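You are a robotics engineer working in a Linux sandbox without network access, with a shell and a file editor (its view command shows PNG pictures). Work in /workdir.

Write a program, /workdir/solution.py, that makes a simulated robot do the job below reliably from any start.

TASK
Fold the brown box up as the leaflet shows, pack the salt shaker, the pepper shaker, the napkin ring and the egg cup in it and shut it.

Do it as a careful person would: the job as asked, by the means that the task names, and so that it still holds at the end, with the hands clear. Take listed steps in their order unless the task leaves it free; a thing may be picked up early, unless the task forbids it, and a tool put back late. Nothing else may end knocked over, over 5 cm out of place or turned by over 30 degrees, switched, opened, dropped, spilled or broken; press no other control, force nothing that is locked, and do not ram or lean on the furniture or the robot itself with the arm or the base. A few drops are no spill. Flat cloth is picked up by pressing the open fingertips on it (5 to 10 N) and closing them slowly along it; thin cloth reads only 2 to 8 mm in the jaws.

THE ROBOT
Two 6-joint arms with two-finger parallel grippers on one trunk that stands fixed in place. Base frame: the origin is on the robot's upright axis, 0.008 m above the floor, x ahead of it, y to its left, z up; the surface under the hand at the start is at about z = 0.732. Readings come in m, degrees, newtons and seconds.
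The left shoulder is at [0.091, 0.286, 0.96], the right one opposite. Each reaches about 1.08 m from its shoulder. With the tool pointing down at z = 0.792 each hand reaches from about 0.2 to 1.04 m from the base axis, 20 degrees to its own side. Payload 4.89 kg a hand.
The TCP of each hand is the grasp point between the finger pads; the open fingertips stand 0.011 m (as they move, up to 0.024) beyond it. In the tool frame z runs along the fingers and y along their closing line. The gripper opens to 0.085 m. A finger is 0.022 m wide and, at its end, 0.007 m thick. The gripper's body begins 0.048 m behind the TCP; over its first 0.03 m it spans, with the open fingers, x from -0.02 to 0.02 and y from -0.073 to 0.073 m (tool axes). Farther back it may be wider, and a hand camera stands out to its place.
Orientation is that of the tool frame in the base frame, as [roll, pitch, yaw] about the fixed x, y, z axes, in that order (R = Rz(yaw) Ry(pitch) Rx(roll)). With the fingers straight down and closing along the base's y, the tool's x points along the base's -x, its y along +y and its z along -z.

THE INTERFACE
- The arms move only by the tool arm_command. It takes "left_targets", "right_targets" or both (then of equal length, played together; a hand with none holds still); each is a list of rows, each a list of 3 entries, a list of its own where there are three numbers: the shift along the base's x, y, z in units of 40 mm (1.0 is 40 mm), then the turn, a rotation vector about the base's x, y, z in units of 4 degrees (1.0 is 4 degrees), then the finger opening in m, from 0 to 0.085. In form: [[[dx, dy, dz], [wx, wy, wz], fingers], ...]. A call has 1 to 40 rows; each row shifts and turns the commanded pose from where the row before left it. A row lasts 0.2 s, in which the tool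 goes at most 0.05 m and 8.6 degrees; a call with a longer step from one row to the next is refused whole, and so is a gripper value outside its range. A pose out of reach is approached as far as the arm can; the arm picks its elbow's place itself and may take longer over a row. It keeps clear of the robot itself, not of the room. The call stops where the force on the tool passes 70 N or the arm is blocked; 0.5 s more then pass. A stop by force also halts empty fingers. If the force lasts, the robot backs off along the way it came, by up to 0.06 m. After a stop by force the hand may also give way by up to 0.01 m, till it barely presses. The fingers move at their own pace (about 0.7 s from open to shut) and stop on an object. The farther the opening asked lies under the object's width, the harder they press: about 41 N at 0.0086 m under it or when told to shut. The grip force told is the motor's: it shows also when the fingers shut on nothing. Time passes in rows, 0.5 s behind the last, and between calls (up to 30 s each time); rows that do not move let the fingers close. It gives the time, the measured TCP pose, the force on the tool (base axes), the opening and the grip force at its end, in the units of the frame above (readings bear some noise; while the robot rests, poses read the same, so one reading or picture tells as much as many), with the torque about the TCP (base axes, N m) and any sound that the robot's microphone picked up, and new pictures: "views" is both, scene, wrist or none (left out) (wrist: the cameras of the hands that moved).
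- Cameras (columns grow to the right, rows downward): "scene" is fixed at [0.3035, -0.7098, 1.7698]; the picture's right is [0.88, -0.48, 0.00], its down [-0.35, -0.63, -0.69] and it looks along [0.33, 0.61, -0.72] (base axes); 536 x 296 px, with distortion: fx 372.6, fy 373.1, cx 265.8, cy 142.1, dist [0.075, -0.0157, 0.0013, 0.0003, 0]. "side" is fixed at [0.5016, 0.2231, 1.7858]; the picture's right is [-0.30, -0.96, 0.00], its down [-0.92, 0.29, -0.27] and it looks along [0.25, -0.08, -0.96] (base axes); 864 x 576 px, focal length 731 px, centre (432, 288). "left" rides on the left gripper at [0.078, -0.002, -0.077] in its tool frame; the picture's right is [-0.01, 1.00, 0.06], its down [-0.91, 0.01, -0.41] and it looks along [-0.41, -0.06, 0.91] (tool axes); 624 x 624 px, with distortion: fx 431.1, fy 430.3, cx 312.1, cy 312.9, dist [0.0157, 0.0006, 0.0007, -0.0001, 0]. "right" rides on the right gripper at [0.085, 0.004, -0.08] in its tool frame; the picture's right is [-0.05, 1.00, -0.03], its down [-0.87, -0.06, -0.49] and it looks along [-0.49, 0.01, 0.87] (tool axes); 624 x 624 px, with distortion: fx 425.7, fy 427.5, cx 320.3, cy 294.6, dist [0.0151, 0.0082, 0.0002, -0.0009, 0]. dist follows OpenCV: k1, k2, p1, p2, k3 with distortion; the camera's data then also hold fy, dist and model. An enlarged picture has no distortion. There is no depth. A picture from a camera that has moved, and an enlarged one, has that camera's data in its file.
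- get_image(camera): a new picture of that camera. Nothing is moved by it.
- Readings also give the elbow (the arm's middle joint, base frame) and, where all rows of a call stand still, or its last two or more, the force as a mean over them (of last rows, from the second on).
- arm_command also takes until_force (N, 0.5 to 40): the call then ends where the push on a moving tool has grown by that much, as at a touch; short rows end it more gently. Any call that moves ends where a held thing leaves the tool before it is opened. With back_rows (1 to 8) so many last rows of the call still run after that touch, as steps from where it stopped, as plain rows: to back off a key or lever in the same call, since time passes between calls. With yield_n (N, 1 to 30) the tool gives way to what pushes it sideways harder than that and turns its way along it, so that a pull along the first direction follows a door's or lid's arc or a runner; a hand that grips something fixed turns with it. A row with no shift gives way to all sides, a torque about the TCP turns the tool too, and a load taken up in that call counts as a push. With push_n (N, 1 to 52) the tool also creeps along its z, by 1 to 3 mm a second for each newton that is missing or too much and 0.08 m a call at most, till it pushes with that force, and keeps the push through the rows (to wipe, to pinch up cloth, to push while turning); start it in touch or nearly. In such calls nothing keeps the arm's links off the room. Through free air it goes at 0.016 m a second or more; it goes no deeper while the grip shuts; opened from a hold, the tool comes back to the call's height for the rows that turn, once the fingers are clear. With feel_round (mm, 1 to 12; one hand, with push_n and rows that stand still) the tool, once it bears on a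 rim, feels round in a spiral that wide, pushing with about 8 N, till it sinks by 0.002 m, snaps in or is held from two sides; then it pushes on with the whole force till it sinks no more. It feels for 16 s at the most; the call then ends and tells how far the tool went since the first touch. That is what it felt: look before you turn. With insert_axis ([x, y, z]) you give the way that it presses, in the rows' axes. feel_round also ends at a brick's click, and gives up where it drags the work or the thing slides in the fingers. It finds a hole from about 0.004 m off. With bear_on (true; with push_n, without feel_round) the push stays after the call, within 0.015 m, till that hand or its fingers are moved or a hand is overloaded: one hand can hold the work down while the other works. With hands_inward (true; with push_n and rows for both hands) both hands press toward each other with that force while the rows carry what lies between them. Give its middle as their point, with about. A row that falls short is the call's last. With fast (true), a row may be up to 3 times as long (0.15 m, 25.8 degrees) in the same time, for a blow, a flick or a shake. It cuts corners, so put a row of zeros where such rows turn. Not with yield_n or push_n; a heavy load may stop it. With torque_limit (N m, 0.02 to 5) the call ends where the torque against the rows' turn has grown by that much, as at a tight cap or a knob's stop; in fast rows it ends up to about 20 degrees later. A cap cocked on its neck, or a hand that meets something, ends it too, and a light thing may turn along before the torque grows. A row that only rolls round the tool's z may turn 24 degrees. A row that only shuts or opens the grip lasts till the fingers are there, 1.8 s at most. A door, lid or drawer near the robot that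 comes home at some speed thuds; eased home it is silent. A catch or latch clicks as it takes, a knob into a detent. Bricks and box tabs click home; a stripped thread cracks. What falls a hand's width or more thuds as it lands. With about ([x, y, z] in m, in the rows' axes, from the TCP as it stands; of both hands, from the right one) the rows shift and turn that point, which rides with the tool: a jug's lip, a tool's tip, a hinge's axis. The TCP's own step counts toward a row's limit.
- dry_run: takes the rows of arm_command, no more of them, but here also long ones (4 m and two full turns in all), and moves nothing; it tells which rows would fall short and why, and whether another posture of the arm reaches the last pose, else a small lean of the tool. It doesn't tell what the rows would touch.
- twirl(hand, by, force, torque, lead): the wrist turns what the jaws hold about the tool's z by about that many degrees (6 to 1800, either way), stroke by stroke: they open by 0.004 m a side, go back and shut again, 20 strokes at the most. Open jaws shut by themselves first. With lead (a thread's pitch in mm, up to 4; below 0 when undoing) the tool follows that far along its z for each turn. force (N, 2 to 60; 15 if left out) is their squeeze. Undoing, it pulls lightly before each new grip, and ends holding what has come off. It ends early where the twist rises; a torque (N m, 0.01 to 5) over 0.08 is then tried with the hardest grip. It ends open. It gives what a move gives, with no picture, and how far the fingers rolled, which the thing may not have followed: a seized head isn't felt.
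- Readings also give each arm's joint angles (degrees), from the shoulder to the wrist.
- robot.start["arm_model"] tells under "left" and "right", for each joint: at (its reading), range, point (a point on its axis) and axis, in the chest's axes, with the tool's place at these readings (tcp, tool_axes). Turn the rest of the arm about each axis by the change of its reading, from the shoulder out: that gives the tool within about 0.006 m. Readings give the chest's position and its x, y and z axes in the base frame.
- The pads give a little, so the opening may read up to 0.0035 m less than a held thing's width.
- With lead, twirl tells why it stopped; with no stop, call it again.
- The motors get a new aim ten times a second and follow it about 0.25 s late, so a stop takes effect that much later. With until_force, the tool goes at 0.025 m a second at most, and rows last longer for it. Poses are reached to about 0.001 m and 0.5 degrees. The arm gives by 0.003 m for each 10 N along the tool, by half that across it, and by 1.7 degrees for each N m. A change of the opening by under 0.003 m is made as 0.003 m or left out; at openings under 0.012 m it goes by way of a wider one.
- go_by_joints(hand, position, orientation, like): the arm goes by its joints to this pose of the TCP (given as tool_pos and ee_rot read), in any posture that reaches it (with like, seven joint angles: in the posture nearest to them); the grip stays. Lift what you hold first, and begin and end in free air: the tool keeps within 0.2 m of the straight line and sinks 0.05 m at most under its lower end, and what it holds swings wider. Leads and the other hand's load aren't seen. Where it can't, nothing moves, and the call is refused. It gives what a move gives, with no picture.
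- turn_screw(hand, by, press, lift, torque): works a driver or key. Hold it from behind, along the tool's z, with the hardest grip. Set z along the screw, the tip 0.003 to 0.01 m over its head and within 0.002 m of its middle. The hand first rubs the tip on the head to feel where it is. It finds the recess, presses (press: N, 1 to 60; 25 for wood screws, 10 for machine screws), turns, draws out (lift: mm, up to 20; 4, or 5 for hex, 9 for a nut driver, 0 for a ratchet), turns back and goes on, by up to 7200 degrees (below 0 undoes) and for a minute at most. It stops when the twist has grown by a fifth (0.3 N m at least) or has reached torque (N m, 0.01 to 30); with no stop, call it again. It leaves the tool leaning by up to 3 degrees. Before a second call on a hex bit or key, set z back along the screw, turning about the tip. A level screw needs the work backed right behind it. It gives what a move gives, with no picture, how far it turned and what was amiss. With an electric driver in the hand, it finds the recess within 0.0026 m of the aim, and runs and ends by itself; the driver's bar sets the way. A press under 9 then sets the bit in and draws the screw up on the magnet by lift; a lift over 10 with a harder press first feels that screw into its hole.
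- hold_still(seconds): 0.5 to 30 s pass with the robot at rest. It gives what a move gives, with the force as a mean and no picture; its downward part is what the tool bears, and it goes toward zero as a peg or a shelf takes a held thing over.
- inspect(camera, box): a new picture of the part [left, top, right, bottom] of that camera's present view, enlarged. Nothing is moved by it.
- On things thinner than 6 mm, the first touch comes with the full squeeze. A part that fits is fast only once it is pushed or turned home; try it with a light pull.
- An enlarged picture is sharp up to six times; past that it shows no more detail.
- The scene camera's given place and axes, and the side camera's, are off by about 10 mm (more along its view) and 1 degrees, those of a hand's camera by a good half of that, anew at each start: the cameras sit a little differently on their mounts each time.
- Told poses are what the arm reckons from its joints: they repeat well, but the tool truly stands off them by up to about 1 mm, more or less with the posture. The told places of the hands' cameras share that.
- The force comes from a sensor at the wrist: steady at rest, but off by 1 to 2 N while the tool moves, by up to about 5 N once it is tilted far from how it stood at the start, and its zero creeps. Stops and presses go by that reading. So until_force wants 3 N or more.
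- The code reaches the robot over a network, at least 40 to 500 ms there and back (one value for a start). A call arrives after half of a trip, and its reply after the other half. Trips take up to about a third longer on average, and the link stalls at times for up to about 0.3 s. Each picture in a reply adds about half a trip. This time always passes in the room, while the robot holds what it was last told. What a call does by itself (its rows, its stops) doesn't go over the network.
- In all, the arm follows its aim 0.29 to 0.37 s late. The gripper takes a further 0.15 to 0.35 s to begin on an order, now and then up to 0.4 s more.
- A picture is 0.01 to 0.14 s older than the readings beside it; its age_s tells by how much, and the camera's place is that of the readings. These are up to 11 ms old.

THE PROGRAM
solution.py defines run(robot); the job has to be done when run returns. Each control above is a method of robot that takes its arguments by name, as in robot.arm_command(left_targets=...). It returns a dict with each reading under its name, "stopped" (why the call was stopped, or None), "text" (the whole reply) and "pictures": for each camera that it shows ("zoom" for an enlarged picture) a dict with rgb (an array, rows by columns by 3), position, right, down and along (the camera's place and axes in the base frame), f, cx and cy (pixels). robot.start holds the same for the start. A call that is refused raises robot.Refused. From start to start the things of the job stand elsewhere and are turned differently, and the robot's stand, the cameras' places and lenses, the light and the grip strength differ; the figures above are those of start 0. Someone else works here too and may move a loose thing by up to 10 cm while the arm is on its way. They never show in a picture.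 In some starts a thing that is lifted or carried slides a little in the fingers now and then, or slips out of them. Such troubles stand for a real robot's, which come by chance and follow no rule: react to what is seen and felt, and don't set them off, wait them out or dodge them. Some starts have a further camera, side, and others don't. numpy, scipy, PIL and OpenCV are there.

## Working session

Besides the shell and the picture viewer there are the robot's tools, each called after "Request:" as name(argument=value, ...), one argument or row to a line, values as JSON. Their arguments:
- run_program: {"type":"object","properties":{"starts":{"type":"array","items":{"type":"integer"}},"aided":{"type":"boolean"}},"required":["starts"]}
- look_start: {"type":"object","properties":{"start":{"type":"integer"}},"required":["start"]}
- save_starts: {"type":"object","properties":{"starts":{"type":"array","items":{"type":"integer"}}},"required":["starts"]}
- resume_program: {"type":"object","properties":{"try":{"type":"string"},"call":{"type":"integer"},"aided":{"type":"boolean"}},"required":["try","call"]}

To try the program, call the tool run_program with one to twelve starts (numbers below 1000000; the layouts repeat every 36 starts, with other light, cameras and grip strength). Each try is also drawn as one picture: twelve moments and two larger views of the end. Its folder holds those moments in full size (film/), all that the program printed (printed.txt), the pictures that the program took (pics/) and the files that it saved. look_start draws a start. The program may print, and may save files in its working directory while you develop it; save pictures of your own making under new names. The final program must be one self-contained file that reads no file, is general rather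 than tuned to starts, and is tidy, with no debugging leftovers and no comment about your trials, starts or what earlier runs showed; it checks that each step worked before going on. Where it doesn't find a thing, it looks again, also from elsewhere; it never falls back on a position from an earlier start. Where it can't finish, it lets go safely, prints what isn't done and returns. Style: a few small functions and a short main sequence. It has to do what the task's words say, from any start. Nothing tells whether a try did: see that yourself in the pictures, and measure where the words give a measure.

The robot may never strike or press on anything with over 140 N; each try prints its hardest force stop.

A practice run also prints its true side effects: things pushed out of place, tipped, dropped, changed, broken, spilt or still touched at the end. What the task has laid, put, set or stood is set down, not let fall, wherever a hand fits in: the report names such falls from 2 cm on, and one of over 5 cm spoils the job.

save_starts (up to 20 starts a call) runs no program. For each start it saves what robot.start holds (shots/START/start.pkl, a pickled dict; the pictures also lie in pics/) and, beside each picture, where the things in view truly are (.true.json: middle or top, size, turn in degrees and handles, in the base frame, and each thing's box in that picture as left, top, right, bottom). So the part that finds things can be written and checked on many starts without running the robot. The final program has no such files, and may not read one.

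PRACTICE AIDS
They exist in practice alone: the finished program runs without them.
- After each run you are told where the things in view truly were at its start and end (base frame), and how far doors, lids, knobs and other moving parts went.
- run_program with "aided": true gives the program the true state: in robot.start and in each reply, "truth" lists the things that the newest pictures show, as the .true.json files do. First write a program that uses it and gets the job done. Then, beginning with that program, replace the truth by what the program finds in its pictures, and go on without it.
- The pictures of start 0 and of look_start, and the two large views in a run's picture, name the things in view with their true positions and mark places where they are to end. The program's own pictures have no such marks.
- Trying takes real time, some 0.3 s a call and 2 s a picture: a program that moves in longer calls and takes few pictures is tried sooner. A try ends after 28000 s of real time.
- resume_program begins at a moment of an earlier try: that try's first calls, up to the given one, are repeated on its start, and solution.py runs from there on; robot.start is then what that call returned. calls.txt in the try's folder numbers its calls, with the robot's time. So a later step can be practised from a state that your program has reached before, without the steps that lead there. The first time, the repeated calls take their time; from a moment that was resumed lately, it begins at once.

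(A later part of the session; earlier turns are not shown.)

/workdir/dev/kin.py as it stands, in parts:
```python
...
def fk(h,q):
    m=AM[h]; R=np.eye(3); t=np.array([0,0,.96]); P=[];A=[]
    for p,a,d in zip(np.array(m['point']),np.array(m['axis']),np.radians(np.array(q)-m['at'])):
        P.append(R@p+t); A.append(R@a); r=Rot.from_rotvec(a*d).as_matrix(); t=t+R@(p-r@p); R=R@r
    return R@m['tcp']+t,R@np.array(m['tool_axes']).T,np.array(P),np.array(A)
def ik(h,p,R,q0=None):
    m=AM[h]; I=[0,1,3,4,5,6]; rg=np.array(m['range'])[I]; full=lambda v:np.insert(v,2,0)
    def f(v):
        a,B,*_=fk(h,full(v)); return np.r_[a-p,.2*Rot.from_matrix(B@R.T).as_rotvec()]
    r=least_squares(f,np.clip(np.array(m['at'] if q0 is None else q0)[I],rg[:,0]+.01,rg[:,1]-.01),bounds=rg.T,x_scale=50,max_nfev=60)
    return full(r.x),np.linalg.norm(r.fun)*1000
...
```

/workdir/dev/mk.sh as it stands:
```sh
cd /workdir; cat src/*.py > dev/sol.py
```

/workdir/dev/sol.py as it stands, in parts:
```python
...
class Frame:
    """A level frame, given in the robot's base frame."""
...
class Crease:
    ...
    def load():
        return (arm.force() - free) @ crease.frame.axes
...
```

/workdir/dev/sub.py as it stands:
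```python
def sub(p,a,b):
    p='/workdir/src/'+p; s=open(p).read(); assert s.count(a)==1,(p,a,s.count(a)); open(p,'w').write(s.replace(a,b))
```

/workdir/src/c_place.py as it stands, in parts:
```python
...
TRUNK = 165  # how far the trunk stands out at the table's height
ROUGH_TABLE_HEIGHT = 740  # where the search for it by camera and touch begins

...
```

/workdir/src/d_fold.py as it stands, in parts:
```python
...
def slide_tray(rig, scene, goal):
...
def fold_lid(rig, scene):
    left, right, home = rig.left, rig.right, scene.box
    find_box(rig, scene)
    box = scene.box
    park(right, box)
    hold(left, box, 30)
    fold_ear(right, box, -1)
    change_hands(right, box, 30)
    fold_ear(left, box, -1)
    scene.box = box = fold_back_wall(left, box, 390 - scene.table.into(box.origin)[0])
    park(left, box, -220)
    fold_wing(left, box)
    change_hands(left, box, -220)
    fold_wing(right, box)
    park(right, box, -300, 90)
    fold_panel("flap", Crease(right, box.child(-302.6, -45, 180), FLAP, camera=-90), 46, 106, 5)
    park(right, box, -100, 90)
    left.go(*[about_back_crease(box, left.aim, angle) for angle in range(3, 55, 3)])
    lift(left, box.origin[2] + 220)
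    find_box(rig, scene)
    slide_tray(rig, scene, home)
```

View /workdir/runs/043_start11/film.png

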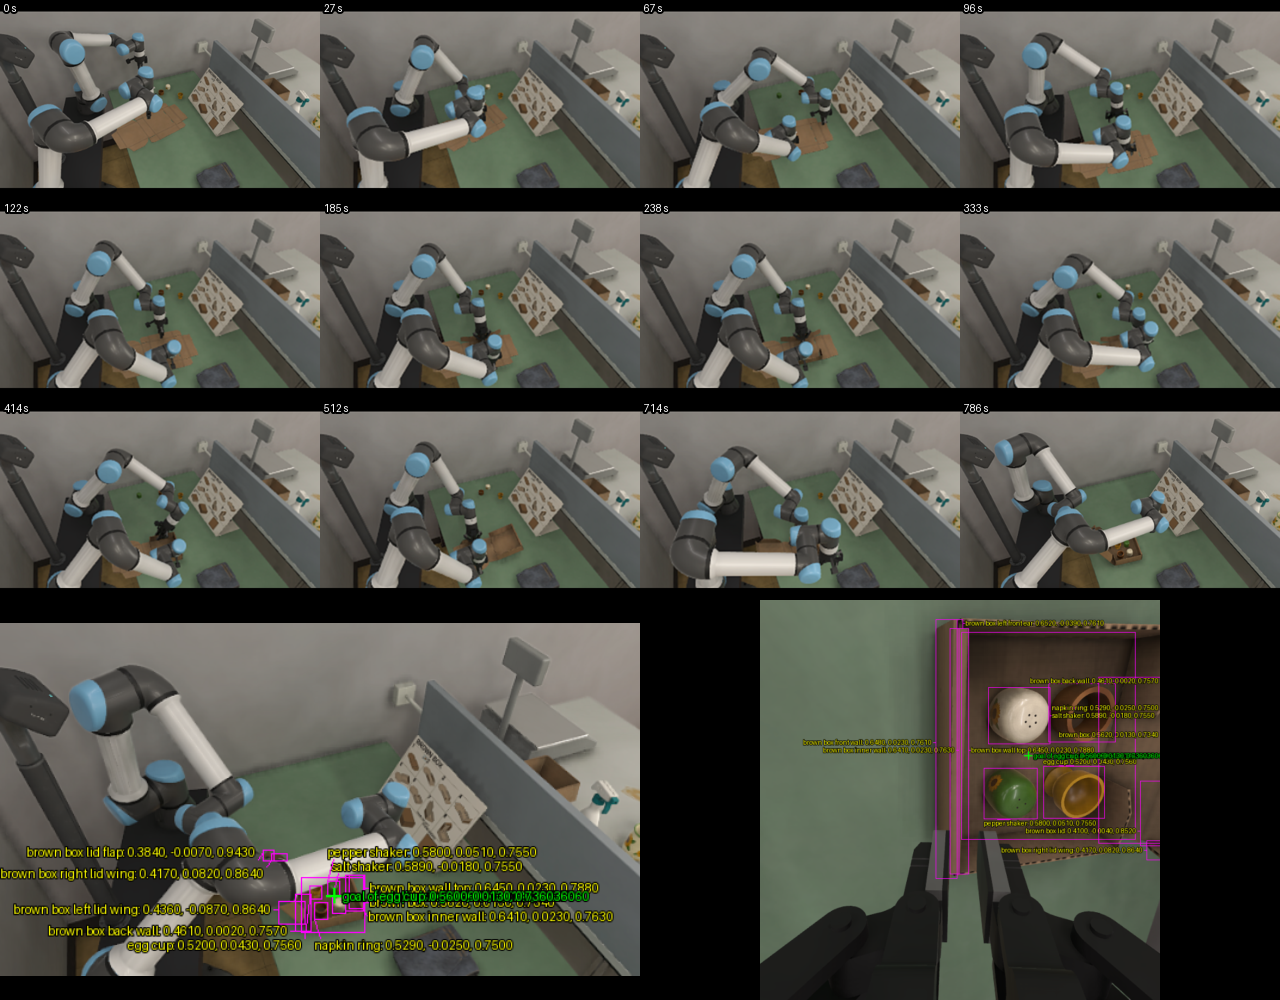

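```bash
cd /workdir/dev && cat kin.py; python - <<'E'
import pickle,numpy as np
np.set_printoptions(precision=3,suppress=True,linewidth=200)
R=pickle.load(open('../runs/043_start11/replies.pkl','rb'))
print(R[369][2]['text'][:1500])
print(R[0][2]['arm_model']['left'])
E
```

```text
import pickle, json, glob, numpy as np, cv2
from scipy.spatial.transform import Rotation as Rot
from scipy.optimize import least_squares
AM=pickle.load(open('/workdir/shots/0/start.pkl','rb'))['arm_model']
def fk(h,q):
    m=AM[h]; R=np.eye(3); t=np.array([0,0,.96]); P=[];A=[]
    for p,a,d in zip(np.array(m['point']),np.array(m['axis']),np.radians(np.array(q)-m['at'])):
        P.append(R@p+t); A.append(R@a); r=Rot.from_rotvec(a*d).as_matrix(); t=t+R@(p-r@p); R=R@r
    return R@m['tcp']+t,R@np.array(m['tool_axes']).T,np.array(P),np.array(A)
def ik(h,p,R,q0=None):
    m=AM[h]; I=[0,1,3,4,5,6]; rg=np.array(m['range'])[I]; full=lambda v:np.insert(v,2,0)
    def f(v):
        a,B,*_=fk(h,full(v)); return np.r_[a-p,.2*Rot.from_matrix(B@R.T).as_rotvec()]
    r=least_squares(f,np.clip(np.array(m['at'] if q0 is None else q0)[I],rg[:,0]+.01,rg[:,1]-.01),bounds=rg.T,x_scale=50,max_nfev=60)
    return full(r.x),np.linalg.norm(r.fun)*1000
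def truth(n):
    T={}
    for f in glob.glob(f'/workdir/shots/{n}/pics/*.true.json'):
        for t in json.load(open(f))['things']: T[t['name']]=t
    return T
def proj(c,P):
    d=P-c['position']; w=d@c['along']; x=(d@c['right'])/w; y=(d@c['down'])/w
    if 'dist' in c:
        k1,k2,p1,p2,k3=c['dist']; r=np.minimum(x*x+y*y,2); g=1+k1*r+k2*r*r
        x,y=x*g+2*p1*x*y+p2*(r+2*x*x),y*g+p1*(r+2*y*y)+2*p2*x*y
    return (c['f']*x+c['cx']).astype('f'),(c.get('fy',c['f'])*y+c['cy']).astype('f')
time_s: 779.3
left_tool_pos: [0.3523, -0.011, 0.9168]
left_ee_rot: [158.2, 0.0, 96.6]
left_force: [-0.6, -1.8, -0.2]
left_moment: [0.24, -0.06, 0.12]
left_width: 0.0
left_gripper_force: 28.7
left_joint angles: [49.3, 10.2, 0.0, 121.2, 144.0, 107.9, -36.1]
left_elbow: [0.1039, 0.359, 1.378]
left hand out of reach, approached as far as the arm can: row 11 (row 11: the arm would meet the other arm; short by 0.006 m and 0.0 degrees)
right_tool_pos: [0.6717, 0.0266, 0.7893]
right_ee_rot: [165.0, 0.0, -83.2]
right_force: [0.8, -0.9, 1.0]
right_moment: [0.21, 0.03, -0.05]
right_width: 0.0
right_gripper_force: 31.9
right_joint angles: [24.5, 54.5, 0.0, 59.4, 99.6, 85.5, -72.9]
right_elbow: [0.3721, -0.2698, 1.207]
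left joints allow a turn about the tool's z of: [130.0, -210.0]
chest position: [0.0001, -0.0001, 0.9601]
chest axes: [[1.0, 0.0, 0.0], [0.0, 1.0, 0.0], [0.0, 0.0, 1.0]]
{'at': [-35.88, -8.92, 0.0, 120.85, 111.93, 89.96, -35.92], 'range': [[-170.0, 170.0], [-95.0, 112.0], [0.0, 0.0], [2.0, 164.0], [-66.0, 273.0], [-170.0, 170.0], [-175.0, 175.0]], 'point': [[0.06, 0.42, 0.0], [0.1409, 0.3082, 0.0], [0.1409, 0.3082, 0.0], [0.0107, 0.3757, 0.4199], [0.3054, 0.5888, 0.2735], [0.3798, 0.4859, 0.2735], [0.4609, 0.5445, 0.1735]], 'axis': [[0.0, 0.0, -1.0], [-0.5861, 0.8102, 0.0], [0.0, 0.0, 0.0], [-0.5861, 0.8102, 0.0], [0.5861, -0.8102, 0.0], [0.8102, 0.5861, 0.0002], [-0.0006, 0.0005, 1.0]], 'slides': [False, False, False, False, False, False, False], 'tcp': [0.4609, 0.5444, 0.0315], 'tool_axes': [[-1.0, 0.0006, -0.0006], [0.0006, 1.0, -0.0005], [0.0006, -0.0005, -1.0]]}
```

```bash
cd /workdir/dev && cat > arms.py <<'E'
import pickle, numpy as np
from kin import *
np.set_printoptions(precision=1,suppress=True,linewidth=200)
NAMES=['upper','elbow','fore','w1','w2','hand','cam']
def caps(h,q):
    t,R,P,A=fk(h,q); P=P*1000; t=t*1000
    a=(P[5]-P[4]); a/=np.linalg.norm(a); b=(P[6]-P[5]); b/=np.linalg.norm(b); z=R[:,2]
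    el=P[3]+a*((P[1]-P[3])@a)
    return [(P[1],el,54),(el+a*30,P[3]-a*10,58),(P[3],P[4],40),(P[4]-a*20,P[5],40),(P[5]-b*20,P[6],40),(P[6]-z*20,t-z*70,40),(t+R@[80,0,-100],t+R@[-40,0,-100],25)]
def dist(L,R):
    s=np.linspace(0,1,25)[:,None]
    D=np.array([[np.linalg.norm((a+(b-a)*s)[:,None]-(c+(d-c)*s),axis=-1).min()-r-q for c,d,q in R] for a,b,r in L])
    i,j=np.unravel_index(D.argmin(),D.shape); return D.min(),NAMES[i],NAMES[j]
def track(folder):
    """(call, stack, left pose, right pose, ql, qr) for each row"""
    Rr=pickle.load(open(folder+'/replies.pkl','rb')); out=[]; prev=Rr[0][2]
    for n,(name,kw,r,st,T) in enumerate(Rr):
        if name=='arm_command':
            cur={h:[np.array(prev[h+'_tool_pos']),Rot.from_euler('xyz',prev[h+'_ee_rot'],degrees=True).as_matrix()] for h in('left','right')}
            k=len(kw.get('left_targets') or kw['right_targets'])
            for i in range(k):
                for h in cur:
                    if h+'_targets' in kw:
                        s,w,_=kw[h+'_targets'][i]; cur[h]=[cur[h][0]+np.array(s)*.04,Rot.from_rotvec(np.radians(w)*4).as_matrix()@cur[h][1]]
                out.append((n,i,'.'.join(st[-2:]),cur['left'],cur['right'],prev['left_joint angles'],prev['right_joint angles'],i==k-1))
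        if 'left_tool_pos' in r: prev=r
    return out,Rr
if __name__=='__main__':
    import sys
    for f in sys.argv[1:]:
        T,Rr=track(f); best={}
        for n,i,st,l,r,ql,qr,last in T:
            if i%3 and not last: continue
            d=dist(caps('left',ik('left',*l,ql)[0]),caps('right',ik('right',*r,qr)[0]))
            if d[0]<best.get((n,st),[50])[0]: best[n,st]=(round(d[0]),*d[1:],i)
        print(f); [print('  ',k,v) for k,v in best.items()]
E
python - <<'E'
from arms import *
R=pickle.load(open('../runs/043_start11/replies.pkl','rb'))
r=R[369][2]; print(dist(caps('left',r['left_joint angles']),caps('right',r['right_joint angles'])))
E
time python arms.py ../runs/043_start11 ../runs/043_start21 ../runs/043_start115
```

```text
(np.float64(78.02188574709004), 'hand', 'elbow')
../runs/043_start11
   (155, 'fold_tray.lock_tabs') (13, 'cam', 'hand', 4)
   (156, 'lock_tabs.set_gap') (13, 'cam', 'hand', 0)
   (157, 'fold_tray.lock_tabs') (4, 'cam', 'hand', 2)
   (158, 'fold_tray.lock_tabs') (4, 'cam', 'hand', 0)
   (159, 'fold_tray.lock_tabs') (4, 'cam', 'hand', 0)
   (160, 'fold_tray.lock_tabs') (4, 'cam', 'hand', 0)
   (161, 'fold_tray.lock_tabs') (4, 'cam', 'hand', 0)
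   (162, 'fold_tray.lock_tabs') (4, 'cam', 'hand', 1)
   (163, 'fold_tray.lock_tabs') (4, 'cam', 'hand', 0)
   (164, 'lock_tabs.lift') (9, 'cam', 'hand', 0)
   (165, 'park.lift') (25, 'hand', 'cam', 0)
   (371, 'give_up') (12, 'hand', 'elbow', 7)
../runs/043_start21
   (174, 'fold_tray.lock_tabs') (12, 'cam', 'hand', 4)
   (175, 'lock_tabs.set_gap') (12, 'cam', 'hand', 0)
   (176, 'fold_tray.lock_tabs') (5, 'cam', 'hand', 2)
   (177, 'fold_tray.lock_tabs') (5, 'cam', 'hand', 0)
   (178, 'fold_tray.lock_tabs') (5, 'cam', 'hand', 1)
   (179, 'fold_tray.lock_tabs') (5, 'cam', 'hand', 1)
   (180, 'fold_tray.lock_tabs') (5, 'cam', 'hand', 1)
   (181, 'fold_tray.lock_tabs') (5, 'cam', 'hand', 1)
   (182, 'fold_tray.lock_tabs') (5, 'cam', 'hand', 1)
   (183, 'fold_tray.lock_tabs') (5, 'cam', 'hand', 1)
   (184, 'lock_tabs.lift') (9, 'cam', 'hand', 0)
   (185, 'park.lift') (25, 'cam', 'hand', 0)
   (405, 'find_box.look_down') (45, 'cam', 'cam', 6)
../runs/043_start115
   (164, 'fold_tray.lock_tabs') (13, 'cam', 'hand', 4)
   (165, 'lock_tabs.set_gap') (14, 'cam', 'hand', 2)
   (166, 'fold_tray.lock_tabs') (5, 'cam', 'hand', 2)
   (167, 'fold_tray.lock_tabs') (4, 'cam', 'hand', 0)
   (168, 'fold_tray.lock_tabs') (4, 'cam', 'hand', 0)
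   (169, 'fold_tray.lock_tabs') (4, 'cam', 'hand', 0)
   (170, 'fold_tray.lock_tabs') (4, 'cam', 'hand', 0)
   (171, 'fold_tray.lock_tabs') (4, 'cam', 'hand', 0)
   (172, 'fold_tray.lock_tabs') (5, 'cam', 'hand', 1)
   (173, 'fold_tray.lock_tabs') (5, 'cam', 'hand', 1)
   (174, 'lock_tabs.lift') (9, 'cam', 'hand', 0)
   (175, 'park.lift') (24, 'hand', 'cam', 0)
real	0m37.690s
user	0m37.814s
sys	0m0.068s
```

```bash
cd /workdir/dev && python - <<'E'
from arms import *
import glob
R=pickle.load(open('../runs/043_start11/replies.pkl','rb'))
r=R[369][2]
for h in ('left','right'):
    print(h, fk(h,r[h+'_joint angles'])[2]*1000)
    for n,c in zip(NAMES,caps(h,r[h+'_joint angles'])): print(n,c)
for f in sorted(glob.glob('../runs/04[23]_start*')):
    T,Rr=track(f); best={}
    for n,i,st,l,r,ql,qr,last in T:
        if 'close_lid' not in st: continue
        d=dist(caps('left',ik('left',*l,ql)[0]),caps('right',ik('right',*r,qr)[0])[:3])
        if d[0]<best.get(n,[130])[0]: best[n]=(round(d[0]),*d[1:],i)
    b=Rr[-1][4]['brown box']
    print(f[8:],np.array(b['centre'][:2])*1000,b['yaw']-90,list(best.values()))
E
```

```text
left [[  60.   420.   960. ]
 [ -44.7  330.   960. ]
 [ -44.7  330.   960. ]
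 [ 103.8  358.3 1378.3]
 [ 295.5  135.5 1119. ]
 [ 199.2   52.7 1119. ]
 [ 299.6  -17.1 1048. ]]
upper (array([-44.7, 330. , 960. ]), array([   4.4,  272.9, 1378.3]), 54)
elbow (array([ -18.3,  253.3, 1378.3]), array([ 111.3,  364.8, 1378.3]), 58)
fore (array([ 103.8,  358.3, 1378.3]), array([ 295.5,  135.5, 1119. ]), 40)
w1 (array([ 310.6,  148.5, 1119. ]), array([ 199.2,   52.7, 1119. ]), 40)
w2 (array([ 185. ,   62.5, 1129.1]), array([ 299.6,  -17.1, 1048. ]), 40)
hand (array([ 292.3,  -17.9, 1066.6]), array([326.2, -13.9, 981. ]), 40)
cam (array([ 305.9,   64.2, 1008.9]), array([ 319.7,  -55. , 1008.9]), 25)
right [[  60.  -420.   960. ]
 [   2.8 -294.4  960. ]
 [   2.8 -294.4  960. ]
 [ 372.  -270.1 1206.7]
 [ 698.1 -121.6 1047.9]
 [ 645.4   -5.9 1047.9]
 [ 707.9   31.2  926.6]]
upper (array([   2.8, -294.4,  960. ]), array([ 317.7, -151. , 1206.7]), 54)
elbow (array([ 305.2, -123.7, 1206.7]), array([ 376.1, -279.2, 1206.7]), 58)
fore (array([ 372. , -270.1, 1206.7]), array([ 698.1, -121.6, 1047.9]), 40)
w1 (array([ 706.4, -139.8, 1047.9]), array([ 645.4,   -5.9, 1047.9]), 40)
w2 (array([ 636.6,  -11.2, 1065.1]), array([707.9,  31.2, 926.6]), 40)
hand (array([713. ,  31.8, 945.9]), array([689.5,  29. , 857. ]), 40)
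cam (array([706.7, -49.5, 886. ]), array([692.4,  69.7, 886. ]), 25)
042_start0 [565.  -1.] -3.0 []
042_start10 [566.  -1.] 0.0 [(111, 'hand', 'elbow', 8), (103, 'cam', 'upper', 3), (120, 'cam', 'upper', 0), (103, 'hand', 'elbow', 13)]
042_start113 [560.   6.] 1.0 []
042_start115 [555. -44.] -4.0 []
042_start123 [575.   6.] 1.0 [(97, 'hand', 'elbow', 8), (92, 'hand', 'elbow', 4), (110, 'hand', 'elbow', 0), (92, 'hand', 'elbow', 12)]
042_start127 [568.   2.] -2.0 [(118, 'hand', 'elbow', 8), (112, 'hand', 'elbow', 4), (130, 'hand', 'elbow', 0), (111, 'hand', 'elbow', 12)]
042_start134 [565. -30.] -2.0 [(103, 'cam', 'upper', 7), (94, 'cam', 'upper', 3), (109, 'cam', 'upper', 0), (102, 'hand', 'elbow', 13)]
042_start138 [580. -43.] -4.0 []
042_start140 [559. -26.] -4.0 [(121, 'cam', 'upper', 7), (113, 'cam', 'upper', 3), (127, 'cam', 'upper', 0), (116, 'hand', 'elbow', 13)]
042_start143 [561.  -4.] -1.0 [(111, 'cam', 'upper', 8), (102, 'cam', 'upper', 3), (119, 'cam', 'upper', 0), (106, 'hand', 'elbow', 13)]
043_start0 [566.   0.] -3.0 [(128, 'hand', 'elbow', 7), (119, 'hand', 'elbow', 3), (114, 'hand', 'elbow', 13)]
043_start11 [562.  13.] 7.0 [(66, 'hand', 'elbow', 8), (60, 'cam', 'upper', 3), (76, 'hand', 'upper', 0), (68, 'hand', 'elbow', 12)]
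043_start113 [564.   4.] 1.0 [(98, 'hand', 'elbow', 8), (92, 'hand', 'elbow', 4), (109, 'cam', 'upper', 0), (92, 'hand', 'elbow', 13)]
043_start115 [561. -43.] -4.0 [(111, 'cam', 'upper', 7), (103, 'cam', 'upper', 3), (117, 'cam', 'upper', 0), (114, 'hand', 'elbow', 13)]
043_start127 [569.   3.] -2.0 [(113, 'hand', 'elbow', 7), (106, 'hand', 'elbow', 4), (124, 'hand', 'elbow', 0), (105, 'hand', 'elbow', 13)]
043_start138 [581. -33.] -4.0 [(110, 'cam', 'upper', 7), (102, 'cam', 'upper', 3), (117, 'cam', 'upper', 0), (103, 'hand', 'elbow', 12)]
043_start21 [567.   4.] 5.0 [(75, 'cam', 'upper', 8), (66, 'cam', 'upper', 3), (82, 'hand', 'upper', 0), (77, 'hand', 'elbow', 12)]
043_start22 [550.  28.] 5.0 [(87, 'hand', 'elbow', 8), (80, 'hand', 'elbow', 3), (99, 'hand', 'upper', 0), (85, 'hand', 'elbow', 12)]
043_start3 [570.   4.] 0.0 [(98, 'hand', 'elbow', 8), (92, 'hand', 'elbow', 4), (110, 'hand', 'elbow', 0), (93, 'hand', 'elbow', 12)]
043_start8 [567.  -2.] -5.0 [(129, 'hand', 'elbow', 4), (121, 'hand', 'elbow', 13)]
```

```bash
cd /workdir/dev && sed -i 's/t,R,P,A=fk(h,q); P=P\*1000; t=t\*1000/t,R,P,A=fk(h,q); P=P*1000; t=t*1000; P[6]=t-242*R[:,2]/' arms.py && python - <<'E'
from arms import *
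import glob
R=pickle.load(open('../runs/043_start11/replies.pkl','rb'))
r=R[369][2]; print(dist(caps('left',r['left_joint angles']),caps('right',r['right_joint angles'])))
for f in ['../runs/043_start%d'%n for n in (11,21,22,3,8,115)]:
    T,Rr=track(f); best={}
    for n,i,st,l,r,ql,qr,last in T:
        if 'close_lid' not in st and i%3 and not last: continue
        L,R=caps('left',ik('left',*l,ql)[0]),caps('right',ik('right',*r,qr)[0])
        d=min(dist(L,R[:5]),dist(L[:5],R))
        if d[0]<best.get((n,st),[60])[0]: best[n,st]=(round(d[0]),*d[1:],i)
    b=Rr[-1][4]['brown box']
    print(f[8:],np.array(b['centre'][:2])*1000,b['yaw']-90); [print('   ',k,v) for k,v in best.items()]
E
```

```text
(np.float64(24.516870489914524), 'hand', 'elbow')
043_start11 [562.  13.] 7.0
    (155, 'fold_tray.lock_tabs') (45, 'w2', 'cam', 4)
    (156, 'lock_tabs.set_gap') (44, 'w2', 'cam', 0)
    (157, 'fold_tray.lock_tabs') (48, 'w2', 'cam', 0)
    (158, 'fold_tray.lock_tabs') (58, 'w2', 'cam', 0)
    (159, 'fold_tray.lock_tabs') (59, 'w2', 'cam', 0)
    (160, 'fold_tray.lock_tabs') (59, 'w2', 'cam', 0)
    (161, 'fold_tray.lock_tabs') (59, 'w2', 'cam', 0)
    (162, 'fold_tray.lock_tabs') (60, 'w2', 'cam', 0)
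    (163, 'fold_tray.lock_tabs') (59, 'w2', 'cam', 0)
    (164, 'lock_tabs.lift') (25, 'w2', 'cam', 2)
    (165, 'park.lift') (27, 'w2', 'cam', 0)
    (166, 'fold_tray.park') (52, 'w2', 'cam', 0)
    (366, 'shut.close_lid') (44, 'hand', 'elbow', 7)
    (367, 'shut.close_lid') (52, 'hand', 'elbow', 4)
    (368, 'shut.close_lid') (57, 'hand', 'elbow', 0)
    (369, 'shut.close_lid') (12, 'hand', 'elbow', 13)
    (370, 'give_up.set_gap') (24, 'hand', 'elbow', 0)
    (371, 'give_up') (9, 'hand', 'elbow', 7)
    (372, 'give_up.set_gap') (24, 'hand', 'elbow', 0)
    (373, 'give_up') (26, 'hand', 'elbow', 0)
043_start21 [567.   4.] 5.0
    (174, 'fold_tray.lock_tabs') (45, 'w2', 'cam', 4)
    (175, 'lock_tabs.set_gap') (45, 'w2', 'cam', 2)
    (176, 'fold_tray.lock_tabs') (50, 'w2', 'cam', 0)
    (177, 'fold_tray.lock_tabs') (60, 'w2', 'cam', 0)
    (184, 'lock_tabs.lift') (27, 'w2', 'cam', 2)
    (185, 'park.lift') (28, 'w2', 'cam', 0)
    (186, 'fold_tray.park') (53, 'w2', 'cam', 0)
    (388, 'shut.close_lid') (51, 'hand', 'elbow', 7)
    (389, 'shut.close_lid') (58, 'hand', 'elbow', 4)
    (391, 'shut.close_lid') (20, 'hand', 'elbow', 13)
    (399, 'shut.close_lid') (39, 'hand', 'w2', 3)
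    (400, 'shut.close_lid') (25, 'hand', 'w2', 7)
    (402, 'shut.close_lid') (28, 'w2', 'w2', 0)
    (403, 'shut.close_lid') (50, 'hand', 'w2', 0)
    (404, 'shut.close_lid') (50, 'hand', 'w2', 2)
    (405, 'find_box.look_down') (44, 'hand', 'w2', 0)
043_start22 [550.  28.] 5.0
    (167, 'fold_tray.lock_tabs') (43, 'w2', 'cam', 4)
    (168, 'lock_tabs.set_gap') (43, 'w2', 'cam', 0)
    (169, 'fold_tray.lock_tabs') (49, 'w2', 'cam', 0)
    (170, 'fold_tray.lock_tabs') (59, 'w2', 'cam', 0)
    (171, 'fold_tray.lock_tabs') (59, 'w2', 'cam', 0)
    (172, 'fold_tray.lock_tabs') (59, 'w2', 'cam', 0)
    (173, 'fold_tray.lock_tabs') (59, 'w2', 'cam', 0)
    (174, 'fold_tray.lock_tabs') (60, 'w2', 'cam', 0)
    (175, 'fold_tray.lock_tabs') (60, 'w2', 'cam', 0)
    (176, 'lock_tabs.lift') (26, 'w2', 'cam', 2)
    (177, 'park.lift') (28, 'w2', 'cam', 0)
    (178, 'fold_tray.park') (53, 'w2', 'cam', 0)
    (382, 'shut.close_lid') (34, 'hand', 'elbow', 13)
    (390, 'shut.close_lid') (41, 'hand', 'w2', 3)
    (391, 'shut.close_lid') (28, 'hand', 'w2', 7)
    (393, 'shut.close_lid') (30, 'w2', 'w2', 0)
    (394, 'shut.close_lid') (51, 'hand', 'w2', 0)
    (395, 'shut.close_lid') (52, 'hand', 'w2', 2)
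    (396, 'find_box.look_down') (47, 'hand', 'w2', 0)
043_start3 [570.   4.] 0.0
    (156, 'fold_tray.lock_tabs') (44, 'w2', 'cam', 4)
    (157, 'lock_tabs.set_gap') (44, 'w2', 'cam', 2)
    (158, 'fold_tray.lock_tabs') (48, 'w2', 'cam', 0)
    (159, 'fold_tray.lock_tabs') (58, 'w2', 'cam', 0)
    (160, 'fold_tray.lock_tabs') (58, 'w2', 'cam', 0)
    (161, 'fold_tray.lock_tabs') (58, 'w2', 'cam', 0)
    (162, 'fold_tray.lock_tabs') (59, 'w2', 'cam', 0)
    (163, 'fold_tray.lock_tabs') (59, 'w2', 'cam', 0)
    (164, 'fold_tray.lock_tabs') (59, 'w2', 'cam', 0)
    (165, 'lock_tabs.lift') (25, 'w2', 'cam', 2)
    (166, 'park.lift') (26, 'w2', 'cam', 0)
    (167, 'fold_tray.park') (51, 'w2', 'cam', 0)
    (384, 'shut.close_lid') (46, 'hand', 'elbow', 14)
    (392, 'shut.close_lid') (44, 'hand', 'w2', 3)
    (393, 'shut.close_lid') (32, 'hand', 'w2', 7)
    (395, 'shut.close_lid') (33, 'w2', 'w2', 0)
    (396, 'shut.close_lid') (54, 'hand', 'w2', 0)
    (397, 'shut.close_lid') (54, 'hand', 'w2', 2)
    (398, 'find_box.look_down') (52, 'hand', 'w2', 0)
043_start8 [567.  -2.] -5.0
    (164, 'fold_tray.lock_tabs') (44, 'w2', 'cam', 4)
    (165, 'lock_tabs.set_gap') (44, 'w2', 'cam', 2)
    (166, 'fold_tray.lock_tabs') (48, 'w2', 'cam', 0)
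    (167, 'fold_tray.lock_tabs') (58, 'w2', 'cam', 0)
    (168, 'fold_tray.lock_tabs') (59, 'w2', 'cam', 0)
    (169, 'fold_tray.lock_tabs') (59, 'w2', 'cam', 0)
    (170, 'fold_tray.lock_tabs') (60, 'w2', 'cam', 0)
    (171, 'fold_tray.lock_tabs') (60, 'w2', 'cam', 0)
    (172, 'fold_tray.lock_tabs') (59, 'w2', 'cam', 0)
    (173, 'fold_tray.lock_tabs') (60, 'w2', 'cam', 0)
    (174, 'lock_tabs.lift') (24, 'w2', 'cam', 2)
    (175, 'park.lift') (27, 'w2', 'cam', 0)
    (176, 'fold_tray.park') (52, 'w2', 'cam', 0)
    (389, 'shut.close_lid') (54, 'hand', 'w2', 3)
    (390, 'shut.close_lid') (42, 'hand', 'w2', 7)
    (392, 'shut.close_lid') (44, 'w2', 'w2', 0)
043_start115 [561. -43.] -4.0
    (164, 'fold_tray.lock_tabs') (46, 'w2', 'cam', 4)
    (165, 'lock_tabs.set_gap') (45, 'w2', 'cam', 0)
    (166, 'fold_tray.lock_tabs') (49, 'w2', 'cam', 0)
    (167, 'fold_tray.lock_tabs') (58, 'w2', 'cam', 0)
    (168, 'fold_tray.lock_tabs') (60, 'w2', 'cam', 0)
    (169, 'fold_tray.lock_tabs') (60, 'w2', 'cam', 0)
    (174, 'lock_tabs.lift') (25, 'w2', 'cam', 2)
    (175, 'park.lift') (27, 'w2', 'cam', 0)
    (176, 'fold_tray.park') (52, 'w2', 'cam', 0)
    (383, 'shut.close_lid') (57, 'hand', 'elbow', 14)
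    (391, 'shut.close_lid') (46, 'hand', 'w2', 3)
    (392, 'shut.close_lid') (34, 'hand', 'w2', 7)
    (394, 'shut.close_lid') (35, 'w2', 'w2', 0)
    (395, 'shut.close_lid') (56, 'hand', 'w2', 0)
    (396, 'shut.close_lid') (56, 'hand', 'w2', 0)
    (397, 'find_box.look_down') (55, 'hand', 'w2', 0)
```

```bash
cd /workdir/dev && python - <<'E'
from sub import sub
sub('d_fold.py',"    slide_tray(rig, scene, home)\n","    slide_tray(rig, scene, Frame(*home.origin, SHUTTING_YAW))\n")
sub('c_place.py',"ROUGH_TABLE_HEIGHT = 740","SHUTTING_YAW = -3  # with the box turned so, the left wrist passes the right elbow as the lid comes up\nROUGH_TABLE_HEIGHT = 740")
E
sh mk.sh
```

```text
(no output)
```

Request:
run_program(
  starts=[11,150,158,160,161,164,168,169,171,173,177,178],
  aided=true,
)

```text
start 11: the program ran to its end; ended at 818 s after 386 calls; force stops 0; side effects: none; picture: runs/044_start11/film.png
truly, at the start (base frame, m): brown box middle [0.562, 0.27, 0.734], turned 114.0 degrees; salt shaker middle [0.685, 0.624, 0.752], turned 135.0 degrees; brown box inside top [0.56, 0.269, 0.736], turned 114.0 degrees; pepper shaker middle [0.437, 0.553, 0.752], turned 100.0 degrees; napkin ring middle [0.62, 0.567, 0.747], turned 159.0 degrees; egg cup middle [0.765, 0.496, 0.753], turned 72.0 degrees; brown box right side middle [0.513, 0.377, 0.734], turned to 0.0 degrees (shut 90.0, open 0.0); brown box right front ear middle [0.616, 0.424, 0.734], turned to -0.0 degrees (shut 90.0, open 0.0); brown box left back ear middle [0.508, 0.116, 0.734], turned to 0.0 degrees (shut 90.0, open 0.0); brown box left lid wing middle [0.401, 0.079, 0.734], turned to 0.0 degrees (shut 90.0, open 0.0); brown box right back ear middle [0.41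, 0.331, 0.734], turned to 0.0 degrees (shut 90.0, open 0.0); brown box back wall middle [0.458, 0.223, 0.734], turned to -0.0 degrees (shut 90.0, open 0.0); brown box lid middle [0.36, 0.179, 0.734], turned to 0.0 degrees (shut 90.0, open 0.0); brown box left side middle [0.61, 0.162, 0.734], turned to -0.0 degrees (shut 90.0, open 0.0); brown box lid flap middle [0.266, 0.136, 0.734], turned to -0.0 degrees (shut 90.0, open 0.0); brown box front wall middle [0.665, 0.316, 0.734], turned to -0.0 degrees (shut 90.0, open 0.0)
truly, at the end (base frame, m): brown box middle [0.569, 0.013, 0.734], turned 87.0 degrees; salt shaker middle [0.593, 0.049, 0.755], turned 145.0 degrees; pepper shaker middle [0.591, -0.024, 0.755], turned 141.0 degrees; napkin ring middle [0.53, -0.02, 0.75], turned -170.0 degrees; egg cup middle [0.532, 0.051, 0.756], turned 63.0 degrees; brown box left lid wing middle [0.561, -0.072, 0.765], turned to 95.1 degrees (shut 90.0, open 0.0); brown box right lid wing middle [0.57, 0.098, 0.766], turned to 97.0 degrees (shut 90.0, open 0.0); brown box left side middle [0.565, -0.079, 0.761], turned to 89.4 degrees (shut 90.0, open 0.0); brown box right side middle [0.574, 0.104, 0.761], turned to 90.0 degrees (shut 90.0, open 0.0); brown box lid middle [0.562, 0.013, 0.786], turned to 93.2 degrees (shut 90.0, open 0.0); brown box right back ear middle [0.489, 0.08, 0.761], turned to 89.5 degrees (shut 90.0, open 0.0); brown box left back ear middle [0.483, -0.045, 0.761], turned to 89.7 degrees (shut 90.0, open 0.0); brown box left front ear middle [0.649, -0.054, 0.761], turned to 89.6 degrees (shut 90.0, open 0.0); brown box wall top middle [0.653, 0.008, 0.788], turned to 78.7 degrees (shut 90.0, open 0.0); brown box back wall middle [0.482, 0.018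, 0.761], turned to 87.7 degrees (shut 90.0, open 0.0); brown box right front ear middle [0.656, 0.071, 0.761], turned to 89.6 degrees (shut 90.0, open 0.0)
truly, parts that move: brown box right side turns from 90 (shut) to 0 (open) degrees: 0 at the start, 0 to 150.2 on the way, 90 at the end; brown box right front ear turns from 90 (shut) to 0 (open) degrees: -0 at the start, -42.5 to 143.5 on the way, 89.6 at the end; brown box left back ear turns from 90 (shut) to 0 (open) degrees: 0 at the start, -43.9 to 146.6 on the way, 89.7 at the end; brown box left lid wing turns from 90 (shut) to 0 (open) degrees: 0 at the start, 0 to 160.2 on the way, 95.1 at the end; brown box right back ear turns from 90 (shut) to 0 (open) degrees: 0 at the start, -42.4 to 146.9 on the way, 89.5 at the end; brown box back wall turns from 90 (shut) to 0 (open) degrees: -0 at the start, -1.1 to 90.5 on the way, 87.7 at the end; brown box lid turns from 90 (shut) to 0 (open) degrees: 0 at the start, -2 to 93.2 on the way, 93.2 at the end; brown box left side turns from 90 (shut) to 0 (open) degrees: -0 at the start, -0 to 150.6 on the way, 89.4 at the end

start 150: the program ran to its end; ended at 820 s after 400 calls; force stops 0; side effects: none; picture: runs/044_start150/film.png
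truly, at the start (base frame, m): brown box middle [0.791, -0.065, 0.749], turned 171.0 degrees; salt shaker middle [0.906, 0.216, 0.768], turned -48.0 degrees; brown box inside top [0.791, -0.067, 0.751], turned 171.0 degrees; pepper shaker middle [0.695, 0.27, 0.768], turned -36.0 degrees; napkin ring middle [0.847, 0.303, 0.762], turned 51.0 degrees; egg cup middle [0.693, 0.192, 0.768], turned -101.0 degrees; brown box right back ear middle [0.657, -0.158, 0.749], turned to 0.0 degrees (shut 90.0, open 0.0); brown box right side middle [0.675, -0.047, 0.749], turned to 0.0 degrees (shut 90.0, open 0.0); brown box right lid wing middle [0.65, -0.271, 0.749], turned to 0.0 degrees (shut 90.0, open 0.0); brown box back wall middle [0.774, -0.177, 0.749], turned to -0.0 degrees (shut 90.0, open 0.0); brown box right front ear middle [0.692, 0.064, 0.749], turned to -0.0 degrees (shut 90.0, open 0.0); brown box lid middle [0.757, -0.284, 0.749], turned to 0.0 degrees (shut 90.0, open 0.0); brown box lid flap middle [0.741, -0.386, 0.749], turned to 0.0 degrees (shut 90.0, open 0.0); brown box front wall middle [0.809, 0.047, 0.749], turned to -0.0 degrees (shut 90.0, open 0.0)
truly, at the end (base frame, m): brown box middle [0.568, -0.032, 0.749], turned 87.0 degrees; salt shaker middle [0.588, -0.069, 0.771], turned -7.0 degrees; pepper shaker middle [0.592, 0.004, 0.771], turned -32.0 degrees; napkin ring middle [0.526, -0.065, 0.765], turned 150.0 degrees; egg cup middle [0.532, 0.004, 0.771], turned -102.0 degrees; brown box left lid wing middle [0.561, -0.117, 0.782], turned to 96.0 degrees (shut 90.0, open 0.0); brown box right lid wing middle [0.57, 0.053, 0.781], turned to 94.8 degrees (shut 90.0, open 0.0); brown box left side middle [0.563, -0.124, 0.776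], turned to 89.2 degrees (shut 90.0, open 0.0); brown box right side middle [0.572, 0.059, 0.776], turned to 90.2 degrees (shut 90.0, open 0.0); brown box lid middle [0.562, -0.032, 0.802], turned to 90.9 degrees (shut 90.0, open 0.0); brown box right back ear middle [0.488, 0.034, 0.776], turned to 89.6 degrees (shut 90.0, open 0.0); brown box left back ear middle [0.481, -0.09, 0.776], turned to 89.6 degrees (shut 90.0, open 0.0); brown box left front ear middle [0.648, -0.099, 0.776], turned to 89.6 degrees (shut 90.0, open 0.0); brown box wall top middle [0.651, -0.036, 0.803], turned to 79.0 degrees (shut 90.0, open 0.0); brown box back wall middle [0.481, -0.028, 0.776], turned to 89.2 degrees (shut 90.0, open 0.0); brown box right front ear middle [0.654, 0.026, 0.776], turned to 89.6 degrees (shut 90.0, open 0.0)
truly, parts that move: brown box right back ear turns from 90 (shut) to 0 (open) degrees: 0 at the start, -41 to 147.5 on the way, 89.6 at the end; brown box right side turns from 90 (shut) to 0 (open) degrees: 0 at the start, 0 to 149.9 on the way, 90.2 at the end; brown box right lid wing turns from 90 (shut) to 0 (open) degrees: 0 at the start, 0 to 158.9 on the way, 94.8 at the end; brown box back wall turns from 90 (shut) to 0 (open) degrees: -0 at the start, -1.7 to 90.5 on the way, 89.2 at the end; brown box right front ear turns from 90 (shut) to 0 (open) degrees: -0 at the start, -41 to 144.1 on the way, 89.6 at the end; brown box lid turns from 90 (shut) to 0 (open) degrees: 0 at the start, -1.8 to 90.9 on the way, 90.9 at the end; brown box lid flap turns from 90 (shut) to 0 (open) degrees: 0 at the start, 0 to 104.6 on the way, 89.1 at the end; brown box front wall turns from 90 (shut) to 0 (open) degrees: -0 at the start, -0 to 90.5 on the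 way, 89.6 at the end

start 158: the program ran to its end; ended at 823 s after 398 calls; force stops 0; side effects: none; picture: runs/044_start158/film.png
truly, at the start (base frame, m): brown box middle [0.774, 0.01, 0.734], turned 165.0 degrees; salt shaker middle [0.936, 0.344, 0.752], turned 175.0 degrees; brown box inside top [0.773, 0.009, 0.736], turned 165.0 degrees; pepper shaker middle [0.836, 0.246, 0.752], turned -54.0 degrees; napkin ring middle [0.705, 0.383, 0.747], turned -85.0 degrees; egg cup middle [0.598, 0.303, 0.751], turned -27.0 degrees; brown box right back ear middle [0.631, -0.069, 0.734], turned to 0.0 degrees (shut 90.0, open 0.0); brown box right side middle [0.659, 0.04, 0.734], turned to 0.0 degrees (shut 90.0, open 0.0); brown box right lid wing middle [0.613, -0.18, 0.734], turned to 0.0 degrees (shut 90.0, open 0.0); brown box back wall middle [0.745, -0.099, 0.734], turned to -0.0 degrees (shut 90.0, open 0.0); brown box lid middle [0.717, -0.204, 0.734], turned to 0.0 degrees (shut 90.0, open 0.0); brown box right front ear middle [0.688, 0.149, 0.734], turned to -0.0 degrees (shut 90.0, open 0.0); brown box lid flap middle [0.691, -0.304, 0.734], turned to 0.0 degrees (shut 90.0, open 0.0); brown box front wall middle [0.802, 0.12, 0.734], turned to -0.0 degrees (shut 90.0, open 0.0); brown box left back ear middle [0.859, -0.129, 0.734], turned to 0.0 degrees (shut 90.0, open 0.0); brown box wall top middle [0.81, 0.149, 0.734], turned to -0.0 degrees (shut 90.0, open 0.0)
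truly, at the end (base frame, m): brown box middle [0.572, 0.002, 0.734], turned 87.0 degrees; salt shaker middle [0.595, 0.036, 0.755], turned 155.0 degrees; brown box inside top [0.57, 0.002, 0.736], turned 87.0 degrees; pepper shaker middle [0.592, -0.034, 0.755], turned -14.0 degrees; napkin ring middle [0.535, 0.039, 0.75], turned -39.0 degrees; egg cup middle [0.532, -0.031, 0.754], turned -27.0 degrees; brown box left lid wing middle [0.564, -0.084, 0.766], turned to 94.6 degrees (shut 90.0, open 0.0); brown box right lid wing middle [0.572, 0.086, 0.766], turned to 96.4 degrees (shut 90.0, open 0.0); brown box left side middle [0.568, -0.09, 0.761], turned to 89.3 degrees (shut 90.0, open 0.0); brown box right side middle [0.576, 0.093, 0.761], turned to 89.7 degrees (shut 90.0, open 0.0); brown box right back ear middle [0.492, 0.068, 0.761], turned to 89.5 degrees (shut 90.0, open 0.0); brown box lid middle [0.565, 0.002, 0.787], turned to 92.6 degrees (shut 90.0, open 0.0); brown box left back ear middle [0.486, -0.057, 0.761], turned to 89.7 degrees (shut 90.0, open 0.0); brown box back wall middle [0.484, 0.006, 0.761], turned to 87.7 degrees (shut 90.0, open 0.0); brown box left front ear middle [0.652, -0.065, 0.761], turned to 89.6 degrees (shut 90.0, open 0.0); brown box wall top middle [0.655, -0.003, 0.788], turned to 79.0 degrees (shut 90.0, open 0.0)
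truly, parts that move: brown box right back ear turns from 90 (shut) to 0 (open) degrees: 0 at the start, -32 to 146.1 on the way, 89.5 at the end; brown box right side turns from 90 (shut) to 0 (open) degrees: 0 at the start, 0 to 147.8 on the way, 89.7 at the end; brown box right lid wing turns from 90 (shut) to 0 (open) degrees: 0 at the start, 0 to 162.1 on the way, 96.4 at the end; brown box back wall turns from 90 (shut) to 0 (open) degrees: -0 at the start, -0.7 to 90.5 on the way, 87.7 at the end; brown box lid turns from 90 (shut) to 0 (open) degrees: 0 at the start, -1.8 to 92.6 on the way, 92.6 at the end; brown box right front ear turns from 90 (shut) to 0 (open) degrees: -0 at the start, -32.1 to 143.3 on the way, 89.6 at the end; brown box lid flap turns from 90 (shut) to 0 (open) degrees: 0 at the start, 0 to 100.8 on the way, 87.1 at the end; brown box front wall turns from 90 (shut) to 0 (open) degrees: -0 at the start, -0 to 90.7 on the way, 89.6 at the end

start 160: the program ran to its end; ended at 833 s after 387 calls; force stops 0; side effects: none; picture: runs/044_start160/film.png
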